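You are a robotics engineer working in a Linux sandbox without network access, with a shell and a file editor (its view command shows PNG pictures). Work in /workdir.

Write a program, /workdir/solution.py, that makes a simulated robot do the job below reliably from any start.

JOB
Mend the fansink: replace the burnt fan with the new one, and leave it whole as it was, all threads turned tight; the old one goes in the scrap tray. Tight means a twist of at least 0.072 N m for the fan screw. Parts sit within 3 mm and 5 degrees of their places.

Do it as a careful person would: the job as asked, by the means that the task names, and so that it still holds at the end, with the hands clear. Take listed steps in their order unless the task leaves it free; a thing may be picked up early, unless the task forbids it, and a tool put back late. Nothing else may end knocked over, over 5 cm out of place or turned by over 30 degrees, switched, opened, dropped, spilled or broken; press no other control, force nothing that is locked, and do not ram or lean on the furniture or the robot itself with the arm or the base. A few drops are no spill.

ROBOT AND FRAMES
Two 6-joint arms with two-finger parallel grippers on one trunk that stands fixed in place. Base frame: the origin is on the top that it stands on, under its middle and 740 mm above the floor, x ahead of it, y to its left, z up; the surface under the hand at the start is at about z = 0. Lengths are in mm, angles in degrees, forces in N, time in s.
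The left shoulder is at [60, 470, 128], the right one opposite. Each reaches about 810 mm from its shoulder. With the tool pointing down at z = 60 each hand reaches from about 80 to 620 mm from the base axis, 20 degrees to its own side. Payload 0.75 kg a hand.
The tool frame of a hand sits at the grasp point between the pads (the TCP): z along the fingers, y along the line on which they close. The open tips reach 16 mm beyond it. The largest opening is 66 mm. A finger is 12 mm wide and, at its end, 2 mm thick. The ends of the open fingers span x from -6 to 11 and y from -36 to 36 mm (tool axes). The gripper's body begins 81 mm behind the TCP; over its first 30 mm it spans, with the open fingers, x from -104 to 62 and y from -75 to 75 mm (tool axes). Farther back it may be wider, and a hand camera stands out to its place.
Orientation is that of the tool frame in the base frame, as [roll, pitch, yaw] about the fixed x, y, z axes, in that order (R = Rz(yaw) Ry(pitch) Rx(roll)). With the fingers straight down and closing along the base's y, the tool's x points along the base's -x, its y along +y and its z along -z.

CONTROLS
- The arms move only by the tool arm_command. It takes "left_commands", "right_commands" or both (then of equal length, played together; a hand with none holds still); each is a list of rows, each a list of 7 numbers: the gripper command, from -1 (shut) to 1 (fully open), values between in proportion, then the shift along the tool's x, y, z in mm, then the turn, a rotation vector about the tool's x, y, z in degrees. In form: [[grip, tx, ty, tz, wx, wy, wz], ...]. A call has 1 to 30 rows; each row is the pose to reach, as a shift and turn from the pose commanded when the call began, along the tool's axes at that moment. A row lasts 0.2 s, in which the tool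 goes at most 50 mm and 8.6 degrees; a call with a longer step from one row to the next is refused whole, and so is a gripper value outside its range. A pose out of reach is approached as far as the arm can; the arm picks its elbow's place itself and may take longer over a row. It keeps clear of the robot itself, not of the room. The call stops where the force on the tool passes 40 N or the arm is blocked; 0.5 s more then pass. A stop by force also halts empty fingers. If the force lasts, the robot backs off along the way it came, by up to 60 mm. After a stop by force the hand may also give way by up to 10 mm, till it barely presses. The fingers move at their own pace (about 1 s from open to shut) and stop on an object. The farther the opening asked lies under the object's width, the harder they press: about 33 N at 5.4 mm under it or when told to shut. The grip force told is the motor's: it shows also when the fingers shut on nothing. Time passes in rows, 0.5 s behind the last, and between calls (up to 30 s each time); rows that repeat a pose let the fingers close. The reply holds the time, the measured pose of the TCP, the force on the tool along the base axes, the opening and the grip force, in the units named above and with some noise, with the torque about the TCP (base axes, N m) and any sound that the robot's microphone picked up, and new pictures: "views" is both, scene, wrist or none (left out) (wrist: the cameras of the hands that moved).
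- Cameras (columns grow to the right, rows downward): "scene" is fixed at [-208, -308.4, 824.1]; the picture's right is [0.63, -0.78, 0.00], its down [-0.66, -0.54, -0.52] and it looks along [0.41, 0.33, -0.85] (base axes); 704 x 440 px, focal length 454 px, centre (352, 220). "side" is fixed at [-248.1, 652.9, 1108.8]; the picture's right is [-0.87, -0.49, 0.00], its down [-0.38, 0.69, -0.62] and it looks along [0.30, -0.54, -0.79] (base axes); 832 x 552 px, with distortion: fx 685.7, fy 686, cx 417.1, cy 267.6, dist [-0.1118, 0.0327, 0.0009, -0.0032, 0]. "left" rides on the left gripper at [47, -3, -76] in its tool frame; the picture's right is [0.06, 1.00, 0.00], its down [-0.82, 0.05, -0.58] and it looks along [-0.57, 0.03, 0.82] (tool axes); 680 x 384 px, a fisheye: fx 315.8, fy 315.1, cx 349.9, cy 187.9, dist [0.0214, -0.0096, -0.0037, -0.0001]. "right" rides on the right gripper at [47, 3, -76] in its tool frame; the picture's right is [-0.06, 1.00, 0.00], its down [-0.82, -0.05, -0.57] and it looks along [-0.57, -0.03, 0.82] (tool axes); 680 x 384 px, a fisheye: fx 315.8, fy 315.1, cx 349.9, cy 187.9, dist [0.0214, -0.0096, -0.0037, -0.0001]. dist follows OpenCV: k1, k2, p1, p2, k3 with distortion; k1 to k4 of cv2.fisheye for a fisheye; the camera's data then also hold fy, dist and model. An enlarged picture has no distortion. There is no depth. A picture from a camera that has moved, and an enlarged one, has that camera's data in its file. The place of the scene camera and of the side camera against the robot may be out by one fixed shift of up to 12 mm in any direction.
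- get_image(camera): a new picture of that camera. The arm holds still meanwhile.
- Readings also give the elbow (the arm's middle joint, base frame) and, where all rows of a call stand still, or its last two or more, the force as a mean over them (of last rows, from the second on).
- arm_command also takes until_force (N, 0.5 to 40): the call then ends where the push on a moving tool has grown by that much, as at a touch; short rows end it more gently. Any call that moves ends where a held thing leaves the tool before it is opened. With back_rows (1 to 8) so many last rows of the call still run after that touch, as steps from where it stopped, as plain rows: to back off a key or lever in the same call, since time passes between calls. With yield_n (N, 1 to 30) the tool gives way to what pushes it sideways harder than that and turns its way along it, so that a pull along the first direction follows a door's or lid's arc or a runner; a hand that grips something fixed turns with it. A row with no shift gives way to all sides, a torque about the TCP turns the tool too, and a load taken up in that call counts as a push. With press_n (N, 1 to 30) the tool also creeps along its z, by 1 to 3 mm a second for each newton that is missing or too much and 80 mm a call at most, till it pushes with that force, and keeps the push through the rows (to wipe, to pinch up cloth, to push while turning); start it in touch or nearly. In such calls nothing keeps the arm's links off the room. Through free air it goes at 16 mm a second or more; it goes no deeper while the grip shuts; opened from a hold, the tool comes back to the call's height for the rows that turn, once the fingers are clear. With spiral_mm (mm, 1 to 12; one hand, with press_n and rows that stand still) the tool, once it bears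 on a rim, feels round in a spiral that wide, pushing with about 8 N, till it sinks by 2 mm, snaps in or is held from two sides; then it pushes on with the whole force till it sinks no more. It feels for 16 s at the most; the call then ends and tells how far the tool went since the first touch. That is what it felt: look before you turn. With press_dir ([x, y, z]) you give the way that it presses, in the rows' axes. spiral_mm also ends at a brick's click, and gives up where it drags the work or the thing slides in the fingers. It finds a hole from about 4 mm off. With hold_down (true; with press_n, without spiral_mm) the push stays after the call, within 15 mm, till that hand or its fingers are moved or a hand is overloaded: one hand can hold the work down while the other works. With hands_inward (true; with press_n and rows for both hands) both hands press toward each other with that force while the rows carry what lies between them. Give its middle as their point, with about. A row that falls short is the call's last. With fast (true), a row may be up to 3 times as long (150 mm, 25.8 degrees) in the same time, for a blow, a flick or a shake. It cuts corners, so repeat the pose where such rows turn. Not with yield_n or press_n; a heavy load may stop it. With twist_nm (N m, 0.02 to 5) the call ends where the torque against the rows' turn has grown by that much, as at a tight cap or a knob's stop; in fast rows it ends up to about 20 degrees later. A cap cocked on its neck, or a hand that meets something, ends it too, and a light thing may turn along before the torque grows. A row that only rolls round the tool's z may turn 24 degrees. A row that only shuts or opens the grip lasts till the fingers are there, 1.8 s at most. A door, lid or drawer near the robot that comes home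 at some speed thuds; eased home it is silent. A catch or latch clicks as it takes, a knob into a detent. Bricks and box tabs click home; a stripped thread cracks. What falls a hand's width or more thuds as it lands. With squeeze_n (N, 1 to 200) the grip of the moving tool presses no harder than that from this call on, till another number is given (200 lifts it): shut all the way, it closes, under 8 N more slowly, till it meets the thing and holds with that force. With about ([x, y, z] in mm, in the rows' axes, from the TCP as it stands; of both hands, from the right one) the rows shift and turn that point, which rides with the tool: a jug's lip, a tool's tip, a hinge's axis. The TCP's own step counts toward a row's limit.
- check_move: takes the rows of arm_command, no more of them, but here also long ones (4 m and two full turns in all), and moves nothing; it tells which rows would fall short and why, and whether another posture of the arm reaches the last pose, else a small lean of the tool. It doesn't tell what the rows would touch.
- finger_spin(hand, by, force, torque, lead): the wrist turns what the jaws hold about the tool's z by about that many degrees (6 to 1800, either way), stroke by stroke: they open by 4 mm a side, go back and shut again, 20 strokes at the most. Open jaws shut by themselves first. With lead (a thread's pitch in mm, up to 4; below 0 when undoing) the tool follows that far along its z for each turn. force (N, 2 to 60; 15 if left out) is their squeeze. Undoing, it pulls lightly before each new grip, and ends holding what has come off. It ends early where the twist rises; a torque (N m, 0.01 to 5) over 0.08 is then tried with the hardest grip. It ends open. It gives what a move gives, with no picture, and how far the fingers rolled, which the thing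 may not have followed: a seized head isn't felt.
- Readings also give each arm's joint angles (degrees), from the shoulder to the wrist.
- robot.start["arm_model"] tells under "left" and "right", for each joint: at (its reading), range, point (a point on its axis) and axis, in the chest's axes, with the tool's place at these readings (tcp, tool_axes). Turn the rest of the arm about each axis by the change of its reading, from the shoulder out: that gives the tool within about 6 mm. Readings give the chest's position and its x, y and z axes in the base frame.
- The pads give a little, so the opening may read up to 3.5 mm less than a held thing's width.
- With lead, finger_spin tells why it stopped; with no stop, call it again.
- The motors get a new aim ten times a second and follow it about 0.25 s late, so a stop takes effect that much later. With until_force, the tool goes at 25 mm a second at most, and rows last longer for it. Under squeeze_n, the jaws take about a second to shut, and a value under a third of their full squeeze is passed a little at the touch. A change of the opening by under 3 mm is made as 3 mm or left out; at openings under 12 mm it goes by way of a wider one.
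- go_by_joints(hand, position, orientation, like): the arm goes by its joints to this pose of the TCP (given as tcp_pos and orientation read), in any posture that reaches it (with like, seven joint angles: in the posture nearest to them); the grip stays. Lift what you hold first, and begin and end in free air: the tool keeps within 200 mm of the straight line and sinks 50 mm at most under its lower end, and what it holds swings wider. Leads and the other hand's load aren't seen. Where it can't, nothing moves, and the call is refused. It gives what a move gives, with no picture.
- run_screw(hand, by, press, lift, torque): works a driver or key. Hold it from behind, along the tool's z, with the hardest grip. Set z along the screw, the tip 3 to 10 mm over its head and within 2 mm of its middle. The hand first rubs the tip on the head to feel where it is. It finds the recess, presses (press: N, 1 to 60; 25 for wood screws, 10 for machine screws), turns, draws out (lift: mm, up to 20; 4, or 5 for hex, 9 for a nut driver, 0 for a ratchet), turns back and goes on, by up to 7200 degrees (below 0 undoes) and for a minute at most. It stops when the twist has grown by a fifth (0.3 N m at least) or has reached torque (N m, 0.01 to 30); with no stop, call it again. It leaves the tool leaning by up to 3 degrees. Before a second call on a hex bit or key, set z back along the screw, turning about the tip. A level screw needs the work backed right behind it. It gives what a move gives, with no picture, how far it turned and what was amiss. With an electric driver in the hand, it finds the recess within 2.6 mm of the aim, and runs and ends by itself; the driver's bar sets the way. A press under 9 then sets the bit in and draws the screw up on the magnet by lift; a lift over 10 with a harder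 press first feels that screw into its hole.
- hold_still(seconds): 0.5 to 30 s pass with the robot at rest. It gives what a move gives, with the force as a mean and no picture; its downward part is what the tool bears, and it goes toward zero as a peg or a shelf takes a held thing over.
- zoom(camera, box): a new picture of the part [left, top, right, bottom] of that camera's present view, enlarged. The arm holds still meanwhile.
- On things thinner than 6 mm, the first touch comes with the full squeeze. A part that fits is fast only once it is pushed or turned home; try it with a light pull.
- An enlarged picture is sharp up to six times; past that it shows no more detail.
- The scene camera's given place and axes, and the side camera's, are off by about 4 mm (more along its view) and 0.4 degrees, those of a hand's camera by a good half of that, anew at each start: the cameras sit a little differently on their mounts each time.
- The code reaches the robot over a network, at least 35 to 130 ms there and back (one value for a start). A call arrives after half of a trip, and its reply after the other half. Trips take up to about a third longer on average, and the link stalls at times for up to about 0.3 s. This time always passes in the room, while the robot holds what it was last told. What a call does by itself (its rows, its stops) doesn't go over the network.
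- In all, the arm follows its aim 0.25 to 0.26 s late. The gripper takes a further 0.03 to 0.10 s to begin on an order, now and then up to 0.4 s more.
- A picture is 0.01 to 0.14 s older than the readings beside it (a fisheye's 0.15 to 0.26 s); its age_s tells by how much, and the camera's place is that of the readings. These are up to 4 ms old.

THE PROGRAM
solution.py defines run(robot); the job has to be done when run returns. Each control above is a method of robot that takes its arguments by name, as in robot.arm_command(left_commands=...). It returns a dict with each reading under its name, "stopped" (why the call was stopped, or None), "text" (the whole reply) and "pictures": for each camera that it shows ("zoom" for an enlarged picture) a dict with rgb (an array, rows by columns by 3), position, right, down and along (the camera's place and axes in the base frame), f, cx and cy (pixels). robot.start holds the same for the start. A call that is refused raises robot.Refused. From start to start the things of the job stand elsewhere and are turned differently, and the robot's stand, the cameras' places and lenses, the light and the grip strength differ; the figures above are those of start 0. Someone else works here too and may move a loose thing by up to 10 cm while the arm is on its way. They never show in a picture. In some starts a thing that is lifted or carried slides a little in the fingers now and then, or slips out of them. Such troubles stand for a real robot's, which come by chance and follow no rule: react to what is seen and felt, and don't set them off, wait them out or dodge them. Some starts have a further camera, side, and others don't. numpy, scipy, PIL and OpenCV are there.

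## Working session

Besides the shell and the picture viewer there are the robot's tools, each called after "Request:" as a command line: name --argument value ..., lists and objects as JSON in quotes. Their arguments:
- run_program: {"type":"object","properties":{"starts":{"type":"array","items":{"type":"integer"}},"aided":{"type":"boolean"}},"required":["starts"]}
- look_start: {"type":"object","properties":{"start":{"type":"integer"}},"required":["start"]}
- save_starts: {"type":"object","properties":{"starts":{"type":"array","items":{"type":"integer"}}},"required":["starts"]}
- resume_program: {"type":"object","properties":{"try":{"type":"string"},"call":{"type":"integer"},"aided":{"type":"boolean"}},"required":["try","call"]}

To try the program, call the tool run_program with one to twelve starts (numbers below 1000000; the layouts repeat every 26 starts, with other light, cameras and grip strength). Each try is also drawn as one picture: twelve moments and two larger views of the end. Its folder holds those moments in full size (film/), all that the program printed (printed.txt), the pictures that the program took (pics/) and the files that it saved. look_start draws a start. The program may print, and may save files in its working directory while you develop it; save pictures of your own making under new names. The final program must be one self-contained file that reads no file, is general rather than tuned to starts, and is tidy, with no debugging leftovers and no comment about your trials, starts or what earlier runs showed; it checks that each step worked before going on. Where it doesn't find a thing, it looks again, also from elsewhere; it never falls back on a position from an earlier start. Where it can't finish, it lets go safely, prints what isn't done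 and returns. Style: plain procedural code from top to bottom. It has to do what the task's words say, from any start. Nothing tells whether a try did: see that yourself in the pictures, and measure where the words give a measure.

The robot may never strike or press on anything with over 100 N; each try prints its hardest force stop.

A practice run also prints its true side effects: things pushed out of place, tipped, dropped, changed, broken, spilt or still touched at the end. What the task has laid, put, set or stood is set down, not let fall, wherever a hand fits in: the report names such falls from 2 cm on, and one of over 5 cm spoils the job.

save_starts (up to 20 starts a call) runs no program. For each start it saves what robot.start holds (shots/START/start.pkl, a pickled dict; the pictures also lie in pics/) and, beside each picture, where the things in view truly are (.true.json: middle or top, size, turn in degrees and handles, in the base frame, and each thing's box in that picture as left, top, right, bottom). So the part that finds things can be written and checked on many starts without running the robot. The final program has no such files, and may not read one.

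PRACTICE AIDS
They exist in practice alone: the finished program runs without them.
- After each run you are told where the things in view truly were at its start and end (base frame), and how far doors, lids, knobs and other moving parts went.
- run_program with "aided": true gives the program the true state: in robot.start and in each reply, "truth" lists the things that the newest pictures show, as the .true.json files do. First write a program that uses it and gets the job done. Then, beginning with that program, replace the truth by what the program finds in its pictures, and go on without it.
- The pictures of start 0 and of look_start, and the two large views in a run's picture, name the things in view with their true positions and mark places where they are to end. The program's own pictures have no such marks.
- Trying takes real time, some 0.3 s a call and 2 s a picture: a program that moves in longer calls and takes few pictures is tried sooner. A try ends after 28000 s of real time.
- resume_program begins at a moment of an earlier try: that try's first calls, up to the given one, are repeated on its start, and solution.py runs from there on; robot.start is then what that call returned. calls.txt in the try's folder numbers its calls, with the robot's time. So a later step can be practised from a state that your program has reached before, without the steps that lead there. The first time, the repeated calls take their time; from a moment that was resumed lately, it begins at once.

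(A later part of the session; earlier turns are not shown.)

```bash
cd /workdir && cat mk.sh && wc -l src/*.py && cat src/dev.py && cat src/a_base.py src/b_arm.py
```

```text
#!/bin/bash
cat src/[a-z]_*.py src/dev.py $1 > solution.py; python3 -c "import ast;ast.parse(open('solution.py').read())"
python3 - <<'PY'
import ast,builtins
src=open('/workdir/solution.py').read(); t=ast.parse(src)
defined={n.name for n in ast.walk(t) if isinstance(n,(ast.FunctionDef,ast.ClassDef,ast.ExceptHandler))}|{n.id for n in ast.walk(t) if isinstance(n,ast.Name) and isinstance(n.ctx,ast.Store)}|{a.arg for n in ast.walk(t) if isinstance(n,ast.arguments) for a in n.args+[x for x in (n.vararg,n.kwarg) if x]}|set(dir(builtins))|{'np','cv2','Rotation','pickle'}
used={n.id for n in ast.walk(t) if isinstance(n,ast.Name) and isinstance(n.ctx,ast.Load)}
print('undefined',used-defined,'unused',[n.name for n in t.body if isinstance(n,ast.FunctionDef) and n.name not in used])
PY
   56 src/a_base.py
  239 src/b_arm.py
  214 src/c_eye.py
  100 src/d_parts.py
   33 src/dev.py
  221 src/e_find.py
  164 src/f_screws.py
  232 src/g_carry.py
  193 src/h_job.py
 1452 total


import pickle
np.set_printoptions(precision=2, suppress=True, linewidth=200)
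DEV = {"log": open("log.txt", "w"), "n": 0, "last": {}, "calls": 0}


def trace(*a):
    print(*[round(x, 2) if isinstance(x, float) else x for x in a], file=DEV["log"], flush=True)


def note(hand, reply):
    DEV["last"] = reply
    extra = [l for l in reply["text"].split("\n") if not l.startswith(("left_", "right_", "chest", "time", "truth", "stops so far"))]
    if reply["stopped"] or any(extra):
        trace("NOTE t", reply["time"], hand["name"], "tip", tip_of(hand), "w", hand["width"], reply["stopped"], str(extra)[:300])


def truths(*names):
    return [(t["name"][-5:], *map(int, t["centre"]), int(t["yaw"]), t["tilt"]) for t in DEV["last"].get("truth", []) if t["name"] in names and "centre" in t]


def record(hand, view):
    DEV["n"] += 1
    trace("look", DEV["n"], "t", DEV["last"].get("time"), hand["name"], "tip", tip_of(hand), "facing", yaw_of(tool(hand)), "w", hand["width"])
    keep = {k: v for k, v in view.items() if k not in ("channels", "mask", "rgb")}
    keep["png"] = cv2.imencode(".png", view["rgb"][..., ::-1])[1]
    pickle.dump((keep, {k: v for k, v in hand.items() if k != "robot"}), open("v%03d.pkl" % DEV["n"], "wb"))


def save(name, *things):
    trace("SAVE", name, "t", DEV["last"].get("time"))
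    pickle.dump([{k: v for k, v in t.items() if k != "robot"} if isinstance(t, dict) else t for t in things], open(name, "wb"))
import cv2
import numpy as np
from scipy.spatial.transform import Rotation

inv = np.linalg.inv
norm = np.linalg.norm


class Trouble(Exception):
    """A step could not be done."""


# ---------------------------------------------------------------- poses

def frame(R=np.eye(3), p=(0, 0, 0)):
    T = np.eye(4)
    T[:3, :3], T[:3, 3] = R, p
    return T


def turn(vector):
    return Rotation.from_rotvec(vector, degrees=True).as_matrix()


def rotvec(T):
    return Rotation.from_matrix(T[:3, :3]).as_rotvec(degrees=True)


def apply(T, points):
    return np.asarray(points, float) @ T[:3, :3].T + T[:3, 3]


def upright(x, y, z=0.0, yaw=0.0):
    return frame(turn([0, 0, yaw]), (x, y, z))


def shifted(T, by):
    return frame(T[:3, :3], T[:3, 3] + by)


def yaw_of(T):
    return float(np.degrees(np.arctan2(T[1, 0], T[0, 0])))


def levelled(T, z):
    return upright(T[0, 3], T[1, 3], z, yaw_of(T))


def wrap(angle, period=360.0):
    return (angle + period / 2) % period - period / 2


def gap(goal, T):
    """Shift and turn (base axes) that take the pose T to the goal."""
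    return np.r_[goal[:3, 3] - T[:3, 3], rotvec(goal @ inv(T))]


# ---------------------------------------------------------------- the arms

TIP = np.array([0.0, 0.0, 16.0])       # the fingers' ends in the tool frame
OPENING = 66.0
CRUISE = 200.0                         # the tool's height on long ways
JOINTS = [0, 1, 3, 4, 5, 6]
PLAY = np.array([0.18, 0.72, 0.28, 0.16, 0.26, 0.12])   # half of each joint's dead band


def new_hand(robot, name):
    """All that is known of one arm: its model, its readings and its errors."""
    model = robot.start["arm_model"][name]
    chest = np.array(robot.start["chest position"], float)
    axes = np.array(model["axis"], float)[JOINTS]
    hand = {
        "robot": robot, "name": name, "grip": 1.0, "slack": np.zeros(6),
        "axes": axes / norm(axes, axis=1, keepdims=True),
        "points": np.array(model["point"], float)[JOINTS] + chest,
        "at": np.array(model["at"], float)[JOINTS],
        "range": np.array(model["range"], float)[JOINTS],
        "home": frame(nearest_rotation(np.array(model["tool_axes"]).T), model["tcp"] + chest),
        "offsets": np.zeros(6), "residue": np.zeros(6), "sightings": [],
    }
    hand["told_mount"] = inv(hand["home"]) @ camera_pose(robot.start["pictures"][name])
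    hand["mount"] = hand["told_mount"]
    take_readings(hand, robot.start)
    return hand


def nearest_rotation(M):
    U, _, V = np.linalg.svd(M)
    return U @ V


def camera_pose(picture):
    axes = np.array([picture["right"], picture["down"], picture["along"]]).T
    return frame(nearest_rotation(axes), picture["position"])


def forward(hand, q):
    """The tool's pose at the joint angles q, and its Jacobian (per degree)."""
    T, axes, points = np.eye(4), [], []
    for axis, point, R in zip(hand["axes"], hand["points"], turn(hand["axes"] * (q - hand["at"])[:, None])):
        axes.append(T[:3, :3] @ axis)
        points.append(apply(T, point))
        T = T @ frame(R, point - R @ point)
    T = T @ hand["home"]
    return T, np.vstack([np.radians(np.cross(axes, T[:3, 3] - points)).T, np.transpose(axes)])


def joints_for(hand, T, q):
    for _ in range(20):
        here, J = forward(hand, q)
        step = np.linalg.solve(J.T @ J + 1e-4 * np.eye(6), J.T @ gap(T, here))
        q = q + step / max(1.0, np.abs(step).max() / 20)
        if np.abs(step).max() < 1e-3:
            break
    return q


def take_readings(hand, reply):
    name = hand["name"]
    R = Rotation.from_euler("xyz", reply[name + "_orientation"], degrees=True).as_matrix()
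    read = frame(R, reply[name + "_tcp_pos"])
    hand["q"] = joints_for(hand, read, np.array(reply[name + "_joint angles"], float)[JOINTS])
    hand["width"] = reply[name + "_gripper_width"]
    hand["force"] = np.array(reply.get(name + "_mean force", reply[name + "_contact_force"]))
    hand["torque"] = np.array(reply[name + "_wrist_torque"])


def tool(hand, q=None):
    """Where the tool truly is, as far as the pictures have shown."""
    T = forward(hand, (hand["q"] if q is None else q) + hand["offsets"])[0]
    return frame(turn(hand["residue"][3:]) @ T[:3, :3], T[:3, 3] + hand["residue"][:3])


def joints_to_reach(hand, goal, q):
    bare = frame(turn(-hand["residue"][3:]) @ goal[:3, :3], goal[:3, 3] - hand["residue"][:3])
    return joints_for(hand, bare, q + hand["offsets"]) - hand["offsets"]


def anchor(hand, q, true_tool, learn=True):
    """Take in a measured pose of the tool at the readings q; all such sightings give the joints' offsets."""
    if learn:
        hand["sightings"].append((q, true_tool))
        weight = np.array([2.0, 2.0, 2.0, 4.0, 4.0, 4.0]) / np.sqrt(1 + len(hand["sightings"]) / 4)
        doubt = np.array([4.0, 1.5, 1.5, 2.5, 2.5, 3.0, 20.0, 20.0, 4.0])
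        for _ in range(3):
            H, g = np.diag(doubt ** -2), -np.r_[hand["offsets"], 0, 0, 0] / doubt ** 2
            for seen_at, seen in hand["sightings"]:
                T, J = forward(hand, seen_at + hand["offsets"])
                A = np.c_[J, np.eye(6, 3)] * weight[:, None]
                H, g = H + A.T @ A, g + A.T @ (gap(seen, T) * weight)
            hand["offsets"] = hand["offsets"] + np.linalg.solve(H, g)[:6]
    hand["residue"] = gap(true_tool, forward(hand, q + hand["offsets"])[0])


def pointing_down(tip, facing):
    """The tool's pose with the fingers' ends at tip and the camera on the side `facing`."""
    return frame(turn([0, 0, facing]) @ np.diag([1.0, -1.0, -1.0]), tip) @ frame(p=-TIP)


def tip_of(hand):
    return apply(tool(hand), TIP)


def wrist_room(hand, pose):
    """How many degrees the wrist's roll stays from its stops at a pose of the tool."""
    return hand["range"][5, 1] - abs(wrap(joints_to_reach(hand, pose, hand["q"])[5]))


def path_to(hand, goal, step, q):
    """Joint angles along the straight way to the goal, with the wrist's roll kept in range."""
    start = tool(hand, q)
    for extra in (0, -360, 360):
        relative = inv(start) @ goal
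        roll = np.degrees(np.arctan2(relative[1, 0] - relative[0, 1], relative[0, 0] + relative[1, 1]))
        lean = rotvec(relative[:3, :3] @ turn([0, 0, -roll]))
        roll += extra
        if abs(roll) > 350:
            continue
        shift = goal[:3, 3] - start[:3, 3]
        count = int(max(1, np.ceil(max(norm(shift) / step, np.hypot(roll, norm(lean)) / 7.0))))
        path = [q]
        for share in np.arange(1, count + 1) / count:
            R = start[:3, :3] @ turn(lean * share) @ turn([0, 0, roll * share])
            path.append(joints_to_reach(hand, frame(R, start[:3, 3] + shift * share), path[-1]))
        if abs(path[-1][5]) < hand["range"][5, 1] - 2:
            return path[1:]
    raise Trouble("the wrist cannot turn that far")


def row(hand, T):
    return [hand["grip"], *map(float, T[:3, 3]), *map(float, rotvec(T))]


def command(hand, rows, **options):
    reply = hand["robot"].arm_command(**{hand["name"] + "_commands": rows}, **options)
    take_readings(hand, reply)
    note(hand, reply)
    return reply


def follow(hand, path, **options):
    """Run through joint angles, aiming past each joint's dead band. Gives why it stopped, or None."""
    for first in range(0, len(path), 30):
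        part, before = path[first:first + 30], hand["q"]
        aimed = inv(forward(hand, before + hand["slack"])[0])
        rows, slack, last = [], hand["slack"], before
        for q in part:
            slack = np.clip(slack + PLAY * (q - last) / 0.06, -PLAY, PLAY) if len(path) > 1 \
                else PLAY * np.tanh((q - last) / np.where((q - last) * slack > 0, 0.04, 0.1))
            rows.append(row(hand, aimed @ forward(hand, q + slack)[0]))
            last = q
        stopped = command(hand, rows, **options)["stopped"]
        if stopped:
            hand["slack"] = np.zeros(6)
            return stopped
        moved, slack = hand["q"] - before, slack + part[-1] - hand["q"]
        trust = 0.4 * np.clip((np.abs(moved) - 0.08) / 0.1, 0, 1)
        sliding = PLAY * np.sign(moved if len(part) < 3 else hand["q"] - part[-3])
        hand["slack"] = np.clip(slack + trust * (sliding - slack), -PLAY - 0.12, PLAY + 0.12)
    return None


def move(hand, *goals, step=35.0, **options):
    path = [hand["q"]]
    for goal in goals:
        path += path_to(hand, goal, step, path[-1])
    return follow(hand, path[1:], **options)


def rise(hand, z, step=12.0):
    """Take the fingers' ends straight up to the height z."""
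    if z > tip_of(hand)[2]:
        move(hand, shifted(tool(hand), (0, 0, z - tip_of(hand)[2])), step=step)


def travel(hand, goal, step=35.0):
    """Go round the trunk to a pose, up first and down last."""
    start = tool(hand)
    z = float(np.median([start[2, 3], goal[2, 3], CRUISE]))
    a, b = complex(*start[:2, 3]), complex(*goal[:2, 3])
    middle = np.sqrt(abs(a) * abs(b)) * np.exp(0.5j * (np.angle(a) + np.angle(b)))
    way = [frame(start[:3, :3], (a.real, a.imag, z))] if z > start[2, 3] + 10 else []
    if abs(np.angle(a) - np.angle(b)) > 0.6:
        way.append(pointing_down((middle.real, middle.imag, z - TIP[2]), 180))
    if z > goal[2, 3] + 10:
        way.append(frame(goal[:3, :3], (b.real, b.imag, z)))
    return move(hand, *way, goal, step=step)


def settle(hand, goal, point=TIP, across=0.5, height=0.6, angle=0.8, pace=3.0, tries=12):
    """Nudge the arm until a point that rides with the tool is at its place. Tells whether it got there."""
    wound = np.zeros(6)
    first = int(abs(apply(goal, point) - apply(tool(hand), point))[2] / pace)
    for attempt in range(-first, tries + 1):
        T, before = tool(hand), hand["q"]
        miss, lean = apply(goal, point) - apply(T, point), rotvec(goal @ inv(T))
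        ease = 1 + max(attempt, 0) / tries
        trace("  settle", hand["name"], attempt, miss, lean, hand["slack"])
        if norm(miss[:2]) < across * ease and abs(miss[2]) < height * ease and norm(lean) < angle * ease:
            return True
        if attempt == tries:
            return False
        miss[2] = np.clip(miss[2], -pace, pace)
        J = forward(hand, before + hand["offsets"])[1]
        J[:3] += np.radians(np.cross(J[3:].T, T[:3, :3] @ point)).T
        weight = 1 / np.array([across, across, min(height, 1.0), angle, angle, angle])
        A, cost = J * weight[:, None], np.array([1.0, 0.5, 0.5, 0.3, 0.5, 0.3])
        wanted = A.T @ (np.r_[miss, lean] * weight)
        nudge = np.linalg.solve(A.T @ A + np.diag(cost), wanted)
        if norm(lean) < angle * ease:          # reversing a joint with much play is what costs accuracy
            cost = cost + (nudge * hand["slack"] < 0) * 40 * PLAY ** 2
            nudge = np.linalg.solve(A.T @ A + np.diag(cost), wanted)
        nudge *= 0.85 / max(1.0, norm(miss) / 6, norm(lean) / 5)
        if follow(hand, [before + nudge]):
            return False
        stuck = np.abs(hand["q"] - before) < 0.3 * np.abs(nudge)
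        more = np.clip(wound + 0.7 * nudge * stuck, -0.4, 0.4) - wound
        wound, hand["slack"] = wound + more, hand["slack"] - more


def roll(hand, width, by=0.0):
    """Set the fingers, then roll the wrist, with the other joints' aims in the middle of their dead bands."""
    before, others = hand["q"], np.array([1, 1, 1, 1, 1, 0])
    centred = inv(forward(hand, before + hand["slack"] * others)[0]) @ forward(hand, before)[0]
    rows = [row(hand, centred)]
    hand["grip"] = float(np.clip(2 * width / OPENING - 1, -1, 1))
    count = max(1, int(np.ceil(abs(by) / 23.5)))
    rows += [row(hand, centred @ upright(0, 0, 0, by * k / count)) for k in range(count + 1)]
    stopped = command(hand, rows)["stopped"]
    hand["slack"] = np.zeros(6) if stopped else np.clip((before - hand["q"]) * others, -PLAY, PLAY)
    return stopped


def facing_of(hand):
    return yaw_of(tool(hand)) % 360
```

```bash
cd /workdir && cat src/c_eye.py src/d_parts.py
```

```text
# ---------------------------------------------------------------- pictures and edge fitting

GREY, YELLOW, RED, BLUE = range(4)
CHANNELS = np.array([[1 / 3, 1 / 3, 1 / 3], [0.5, 0.5, -1], [1, -0.5, -0.5], [-0.7, -0.3, 1]], np.float32)
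NEAR_BOX = [165, 0, 535, 200]
WIDE_BOX = [90, 0, 610, 200]
CLOSE_BOX = [305, 105, 395, 195]


def prepared(picture):
    channels = cv2.GaussianBlur(picture["rgb"].astype(np.float32) @ CHANNELS.T, (0, 0), 0.8)
    return {"rgb": picture["rgb"], "channels": channels, "f": picture["f"], "mask": None,
            "centre": np.array([picture["cx"], picture["cy"]]) - 0.5, "told": camera_pose(picture)}


def look(hand, box=NEAR_BOX):
    """An enlarged picture from the hand's camera, with the readings that belong to it."""
    take_readings(hand, hand["robot"].hold_still(seconds=0.5))
    view = prepared(hand["robot"].zoom(camera=hand["name"], box=box)["pictures"]["zoom"])
    view["q"], view["mask"] = hand["q"], finger_mask(view, hand)
    record(hand, view)
    return view


def eye(hand, view):
    return tool(hand, view["q"]) @ hand["mount"]


def pixels(view, Q):
    return view["centre"] + view["f"] * Q[..., :2] / np.maximum(Q[..., 2:], 1e-3)


def sample(image, uv):
    uv = uv.astype(np.float32)
    return cv2.remap(image, uv[..., 0], uv[..., 1], cv2.INTER_LINEAR, borderMode=cv2.BORDER_REPLICATE)


# An edge model is an array of rows: point, tangent, channel and sign. Seen from
# above, the side left of the tangent is the brighter one if the sign is 1, the
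# darker one if it is -1, and either if it is 0.

def line(a, b, channel, sign, step=2.0, trim=1.0):
    a, b = np.array(a, float), np.array(b, float)
    length = norm(b - a)
    along = np.linspace(trim, length - trim, max(2, int((length - 2 * trim) / step) + 1))
    tangent = (b - a) / length
    return np.c_[a + along[:, None] * tangent, np.tile([*tangent, channel, sign], (len(along), 1))]


def circle(x, y, z, radius, channel, sign, count=12):
    a = (np.arange(count) + 0.5) * 2 * np.pi / count
    ones = np.ones(count)
    return np.c_[x + radius * np.cos(a), y + radius * np.sin(a), z * ones,
                 -np.sin(a), np.cos(a), 0 * ones, channel * ones, sign * ones]


def sides(half_x, half_y, at):
    """The four sides of a box, anticlockwise, and whether each faces the point `at`."""
    corners = [(half_x, -half_y), (half_x, half_y), (-half_x, half_y), (-half_x, -half_y)]
    facing = (at[0] > half_x, at[1] > half_y, at[0] < -half_x, at[1] < -half_y)
    return [(corners[k], corners[(k + 1) % 4], facing[k]) for k in range(4)]


def outline(half_x, half_y, bottom, top, at, channel, sign, step=2.0, trim=2.0):
    return np.vstack([line((*a, bottom if facing else top), (*b, bottom if facing else top), channel, sign, step, trim)
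                      for a, b, facing in sides(half_x, half_y, at)])


def placed(T, edges):
    return np.c_[apply(T, edges[:, :3]), edges[:, 3:6] @ T[:3, :3].T, edges[:, 6:]]


def unhidden(edges, at, low, high, T=np.eye(4)):
    """The edges that a box (from low to high in the frame T) doesn't hide from the point `at`."""
    at = apply(inv(T), at)
    ray = apply(inv(T), edges[:, :3]) - at
    ray[np.abs(ray) < 1e-9] = 1e-9
    a, b = (np.array(low) - at) / ray, (np.array(high) - at) / ray
    enters, leaves = np.minimum(a, b).max(1), np.maximum(a, b).min(1)
    return edges[(enters > leaves) | (leaves < 0) | (enters > 1 - 0.3 / norm(ray, axis=1))]


def in_sight(view, Q):
    uv = pixels(view, Q)
    rows, columns = view["rgb"].shape[:2]
    inside = (Q[..., 2] > 5) & (uv > 3).all(-1) & (uv < [columns - 4, rows - 4]).all(-1)
    if view["mask"] is None:
        return inside
    at = np.clip(uv, 0, [columns - 1, rows - 1]).astype(int)
    return inside & (view["mask"][at[..., 1], at[..., 0]] == 0)


def nearest_edges(view, T, edges, reach):
    """For each model point, the best step in the picture along its normal: place, normal and strength."""
    Q = apply(T, edges[:, :3])
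    uv = pixels(view, Q)
    tangent = pixels(view, Q + 0.05 * edges[:, 3:6] @ T[:3, :3].T) - uv
    tangent /= norm(tangent, axis=1, keepdims=True) + 1e-12
    normal = np.c_[-tangent[:, 1], tangent[:, 0]]
    s, each = np.arange(-reach - 1.5, reach + 1.51, 0.5), np.arange(len(edges))
    across = uv[:, None] + s[None, :, None] * normal[:, None]
    profile = sum(sample(view["channels"], across + k * tangent[:, None]) for k in (-1, 0, 1))
    profile = profile[each, :, edges[:, 6].astype(int)] / 3
    step, s = profile[:, :-4] - profile[:, 4:], s[2:-2]
    step = np.where(edges[:, 7:] == 0, np.abs(step), step * edges[:, 7:])
    peak = (step[:, 1:-1] >= step[:, :-2]) & (step[:, 1:-1] > step[:, 2:])
    merit = peak * np.sqrt(np.maximum(step[:, 1:-1], 0)) * np.exp(-0.5 * (s[1:-1] / (0.8 * reach)) ** 2)
    k = merit.argmax(1) + 1
    a, b, c = step[each, k - 1], step[each, k], step[each, k + 1]
    offset = s[k] + np.clip(0.25 * (a - c) / np.minimum(a - 2 * b + c, -1e-6), -0.5, 0.5)
    return uv + offset[:, None] * normal, normal, np.where(peak[each, k - 1], b, 0)


def fit(view, T, model, reaches=(8, 5, 3, 2, 2), stiffness=(0.01,) * 3 + (1.0,) * 3, weak=4.0):
    """Refine the pose T of a model in the camera's frame. Gives the pose and the share of edges found."""
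    start, share = T, 0.0
    hold = np.array(stiffness, float)
    for reach in reaches:
        edges = model(inv(T)[:3, 3])
        edges = edges[in_sight(view, apply(T, edges[:, :3]))]
        if len(edges) < 20:
            return T, 0.0
        found, normal, strength = nearest_edges(view, T, edges, reach)
        sure = np.clip(strength / (3 * weak), 0, 1) * (strength > weak)
        for scale in (0.5, 0.5, 0.25, 0.25, 0.25):
            Q = apply(T, edges[:, :3])
            miss = ((found - pixels(view, Q)) * normal).sum(1)
            G = (np.c_[normal, -(normal * Q[:, :2]).sum(1) / Q[:, 2]] * view["f"] / Q[:, 2:]) @ T[:3, :3]
            J = np.c_[G, np.radians(np.cross(edges[:, :3], G))]
            w = sure / (1 + (miss / (reach * scale)) ** 2) ** 2
            away = inv(start) @ T
            d = np.linalg.solve(J.T @ (J * w[:, None]) + np.diag(hold),
                                J.T @ (w * miss) - hold * np.r_[away[:3, 3], rotvec(away)])
            T = T @ frame(turn(d[3:]), d[:3])
        share = float(np.mean((sure > 0) & (np.abs(miss) < 1.0)))
    view["last_fit"] = (T, edges, (sure > 0) & (np.abs(miss) < 1.0))
    return T, share


def from_above(view, camera, z, centre, span, cell):
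    """The picture laid onto the plane at height z (rows along x, columns along y), and what of it is in sight."""
    steps = np.arange(-int(span / cell), int(span / cell) + 1) * cell
    X, Y = np.meshgrid(centre[0] + steps, centre[1] + steps, indexing="ij")
    Q = apply(inv(camera), np.dstack([X, Y, np.full_like(X, z)]))
    return sample(view["channels"], pixels(view, Q)), in_sight(view, Q), X, Y


def sweep(view, camera, edges, z, centre, span, yaws, cell=1.0, keep=3, soft=3.0):
    """The likeliest places (x, y, yaw) of a flat edge model on the plane at height z."""
    size = int(norm(edges[:, :2], axis=1).max() / cell) + 2
    flat, seen, X, Y = from_above(view, camera, z, centre, span + size * cell, cell)
    flat, slopes = cv2.GaussianBlur(flat, (0, 0), 1.3), {}
    powers = np.where(edges[:, 7] == 0, 2, 1)          # squaring a direction drops its sign
    for channel, power in set(zip(edges[:, 6].astype(int), powers)):
        along_x, along_y = np.gradient(flat[..., channel])
        slope = ((along_x + 1j * along_y) * seen / (np.hypot(along_x, along_y) + soft)) ** power
        slopes[channel, power] = np.dstack([slope.real, slope.imag]).astype(np.float32)
    scores = []
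    for yaw in yaws:
        turned, score = placed(upright(0, 0, 0, yaw), edges), 0
        at = np.round(turned[:, :2] / cell).astype(int) + size
        brighter = ((1j * turned[:, 3] - turned[:, 4]) * np.where(edges[:, 7] < 0, -1, 1)) ** powers
        for (channel, power), slope in slopes.items():
            kernel = np.zeros((2 * size + 1, 2 * size + 1, 2), np.float32)
            own = (edges[:, 6] == channel) & (powers == power)
            np.add.at(kernel, (at[own, 0], at[own, 1]), np.c_[brighter.real, brighter.imag][own])
            score = score + cv2.matchTemplate(slope, kernel, cv2.TM_CCORR)
        scores.append(score)
    scores, places = np.array(scores), []
    for _ in range(keep):
        k, i, j = np.unravel_index(scores.argmax(), scores.shape)
        places.append((X[i + size, j + size], Y[i + size, j + size], yaws[k]))
        scores[max(0, k - 2):k + 3, max(0, i - 6):i + 7, max(0, j - 6):j + 7] = -np.inf
    return places


# ---------------------------------------------------------------- the fingers in their camera

def finger_corners(width, side):
    """A finger's outline: far up its outer edge, round its end, far up its inner edge."""
    points = np.array([(13.4, 18.3, -14.0), (7.6, 4.4, 16.0), (8.4, 0.0, 16.0), (-1.3, 0.0, 16.0), (-16.7, 4.3, -24.0)])
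    return (points + [0, width / 2, 0]) * [1, side, 1]


def finger_edges(width):
    edges = []
    for side in (-1, 1):
        corners = finger_corners(width, side)
        for a, b in ((0, 1), (2, 3), (3, 4)):
            edges.append(line(corners[a], corners[b], GREY, 0, 0.6 if a == 2 else 1.5, 1.2))
    return np.vstack(edges)


def finger_mask(view, hand):
    mask = np.zeros(view["rgb"].shape[:2], np.uint8)
    for side in (-1, 1):
        uv = pixels(view, apply(inv(hand["mount"]), finger_corners(hand["width"], side)))
        uv = np.vstack([[uv[0, 0] + side * 900, 2000], uv[0] + [side * 900, -30], uv, [uv[-1, 0], 2000]])
        cv2.fillPoly(mask, [np.round(uv).astype(np.int32)], 1)
    return cv2.dilate(mask, np.ones((9, 9), np.uint8))


def calibrate_mount(hand, view):
    """Find the camera's place on the hand from the open fingers' outlines."""
    edges, bare = finger_edges(hand["width"]), dict(view, mask=None)
    fits = [fit(bare, inv(hand["told_mount"]) @ frame(p=(x, y, 0)), lambda at: edges,
                (20, 12, 7, 4, 2, 2), (0.01,) * 3 + (30.0,) * 3) for x in (-4, 0, 4) for y in (-3, 3)]
    T, share = max(fits, key=lambda f: f[1])
    trace("mount", hand["name"], share, inv(T)[:3, 3], gap(inv(T), hand["told_mount"]))
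    if share > 0.7:
        hand["mount"] = inv(T)
    return share > 0.7


# ---------------------------------------------------------------- the parts (mm, z up from each one's underside)

HALF = 30.0                            # half the width of a fan and of the guard
HOLE = 24.5                            # their holes, from the middle lines
SINK_TOP, FAN_HEIGHT, GUARD_HEIGHT = 38.0, 25.0, 7.0
FAN_TOP = SINK_TOP + FAN_HEIGHT
GUARD_TOP = FAN_TOP + GUARD_HEIGHT
PIN_TOP = 69.0
HEAD_HEIGHT, SCREW_LENGTH = 4.0, 40.0
THREAD_TURNS, THREAD_DEPTH = 4.0, 2.8
TRAY_FLOOR, TRAY_RIM = 4.0, 35.0
HANDLE_TOP, HANDLE_RADIUS = 134.0, 15.0
CORNERS = HOLE * np.array([(1, -1), (-1, 1), (1, 1), (-1, -1)])
FAN_MIDDLE = np.array([0.0, 0.0, FAN_HEIGHT / 2])
ABOVE = np.array([0.0, 0.0, 1000.0])


def plate_edges(at):
    edges = [outline(56.05, 72.1, 0, 7.05, at, YELLOW, 1, 3)]
    for x, y in ((49.15, 65.2), (49.15, -65.2), (-49.15, 65.2), (-49.15, -65.2)):
        edges += [circle(x, y, 9.4, 1.3, GREY, -1, 8), circle(x, y, 9.4, 3.4, YELLOW, -1, 10)]
    edges = unhidden(np.vstack(edges), at, (-39, -51, 0), (39, 51, 22))
    edges = unhidden(edges, at, (-34, -46, 0), (34, 46, SINK_TOP))
    return unhidden(edges, at, (-HALF - 1.5, -HALF - 1.5, SINK_TOP), (HALF + 1.5, HALF + 1.5, GUARD_TOP + 1))


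def fin_edges(at):
    edges = []
    for y in np.outer([-1, 1], 44.55 - 2.97 * np.arange(4)).ravel():
        edges += [line((-33, y - 0.55, SINK_TOP), (33, y - 0.55, SINK_TOP), GREY, 1, 6, 2),
                  line((33, y + 0.55, SINK_TOP), (-33, y + 0.55, SINK_TOP), GREY, 1, 6, 2)]
    return np.vstack(edges)


def guard_edges(at):
    top, wires = GUARD_HEIGHT, GUARD_HEIGHT - 0.1
    edges = [outline(HALF, HALF, 0, top, at, GREY, -1), circle(0, 0, top, 27.85, GREY, 0, 36)]
    for side in (-0.62, 0.62):
        for radius in (7, 14, 21):
            spoke = line((radius + 2, side, wires), (radius + 5, side, wires), GREY, 0, 3, 0)
            edges.append(circle(0, 0, wires, radius + side, GREY, 0, radius))
            edges += [placed(upright(0, 0, 0, yaw), spoke) for yaw in (0, 90, 180, 270)]
    return np.vstack(edges)


def fan_face(z, sign):
    edges = [line((*a, z), (*b, z), GREY, sign, 2.5, 4) for a, b, _ in sides(HALF, HALF, ABOVE)]
    edges += [circle(x, y, z, 2.6, GREY, -sign, 8) for x, y in CORNERS]
    return np.vstack(edges + [circle(0, 0, z, 28.05, GREY, -sign, 40)])


def ring_edges(at):
    """The blue ring on the new fan's hub, which only its top has."""
    return np.vstack([circle(0, 0, 23.3, 7.15, BLUE, 1, 16), circle(0, 0, 23.3, 5.4, BLUE, -1, 12)])


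def fan_edges(at):
    return np.vstack([fan_face(FAN_HEIGHT, 1), ring_edges(at)])


def tumbled_fan_edges(at):
    """The new fan from any side: its outline, and its top or its struts where these are turned toward `at`."""
    edges, walls = [], sides(HALF, HALF, at)
    for k, (a, b, facing) in enumerate(walls):
        edges += [line((*a, z), (*b, z), GREY, 0, 2.0, 4)
                  for z, seen in ((FAN_HEIGHT, at[2] > FAN_HEIGHT), (0, at[2] < 0)) if seen != facing]
        if facing != walls[k - 1][2]:
            corner = np.array(a) * (1 - 1 / HALF)
            edges.append(line((*corner, 0), (*corner, FAN_HEIGHT), GREY, 0))
    slope = (at - FAN_MIDDLE)[2] / norm(at - FAN_MIDDLE)
    if slope > 0.3:
        edges.append(fan_edges(at))
    if slope < -0.3:
        strut = np.vstack([line((13, 2, 0), (27, 2, 0), GREY, 1, 2.5), line((27, -2, 0), (13, -2, 0), GREY, 1, 2.5)])
        edges += [fan_face(0, -1)] + [placed(upright(0, 0, 0, yaw), strut) for yaw in (0, 90, 180, 270)]
    return np.vstack(edges)


def blade_edges(at):
    """The upper edges of a fan's seven blades, which tell its four quarter turns apart."""
    points = [(4.5, -11.1, 21), (6.8, -14.5, 21), (10.9, -16.8, 21), (16.2, -17.7, 21)]
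    blade = np.vstack([line(a, b, GREY, -1, 1.5, 0.5) for a, b in zip(points, points[1:])])
    return np.vstack([placed(upright(0, 0, 0, k * 360 / 7), blade) for k in range(7)])


def head_edges(at):
    """A screw's head, with z from its top: the ring round the recess, the near foot and the far shoulder."""
    foot, shoulder = circle(0, 0, -HEAD_HEIGHT, 4.5, GREY, 0, 48), circle(0, 0, -1.2, 4.5, GREY, 0, 48)
    return np.vstack([circle(0, 0, 0, 3.62, GREY, 0, 40), circle(0, 0, 0, 2.87, GREY, 0, 40),
                      foot[foot[:, :2] @ at[:2] > 0], shoulder[shoulder[:, :2] @ at[:2] < 0]])


def tray_edges(at):
    edges = []
    for k, (a, b, facing) in enumerate(sides(88.0, 64.3, at)):
        if not facing:
            edges.append(line((*a, 35 if k % 2 else 32.5), (*b, 35 if k % 2 else 32.5), RED, 1, 4, 4))
    return np.vstack(edges + [line((*a, TRAY_RIM), (*b, TRAY_RIM), GREY, -1, 4, 4)
                              for a, b, facing in sides(75.5, 60.7, at) if not facing])
```

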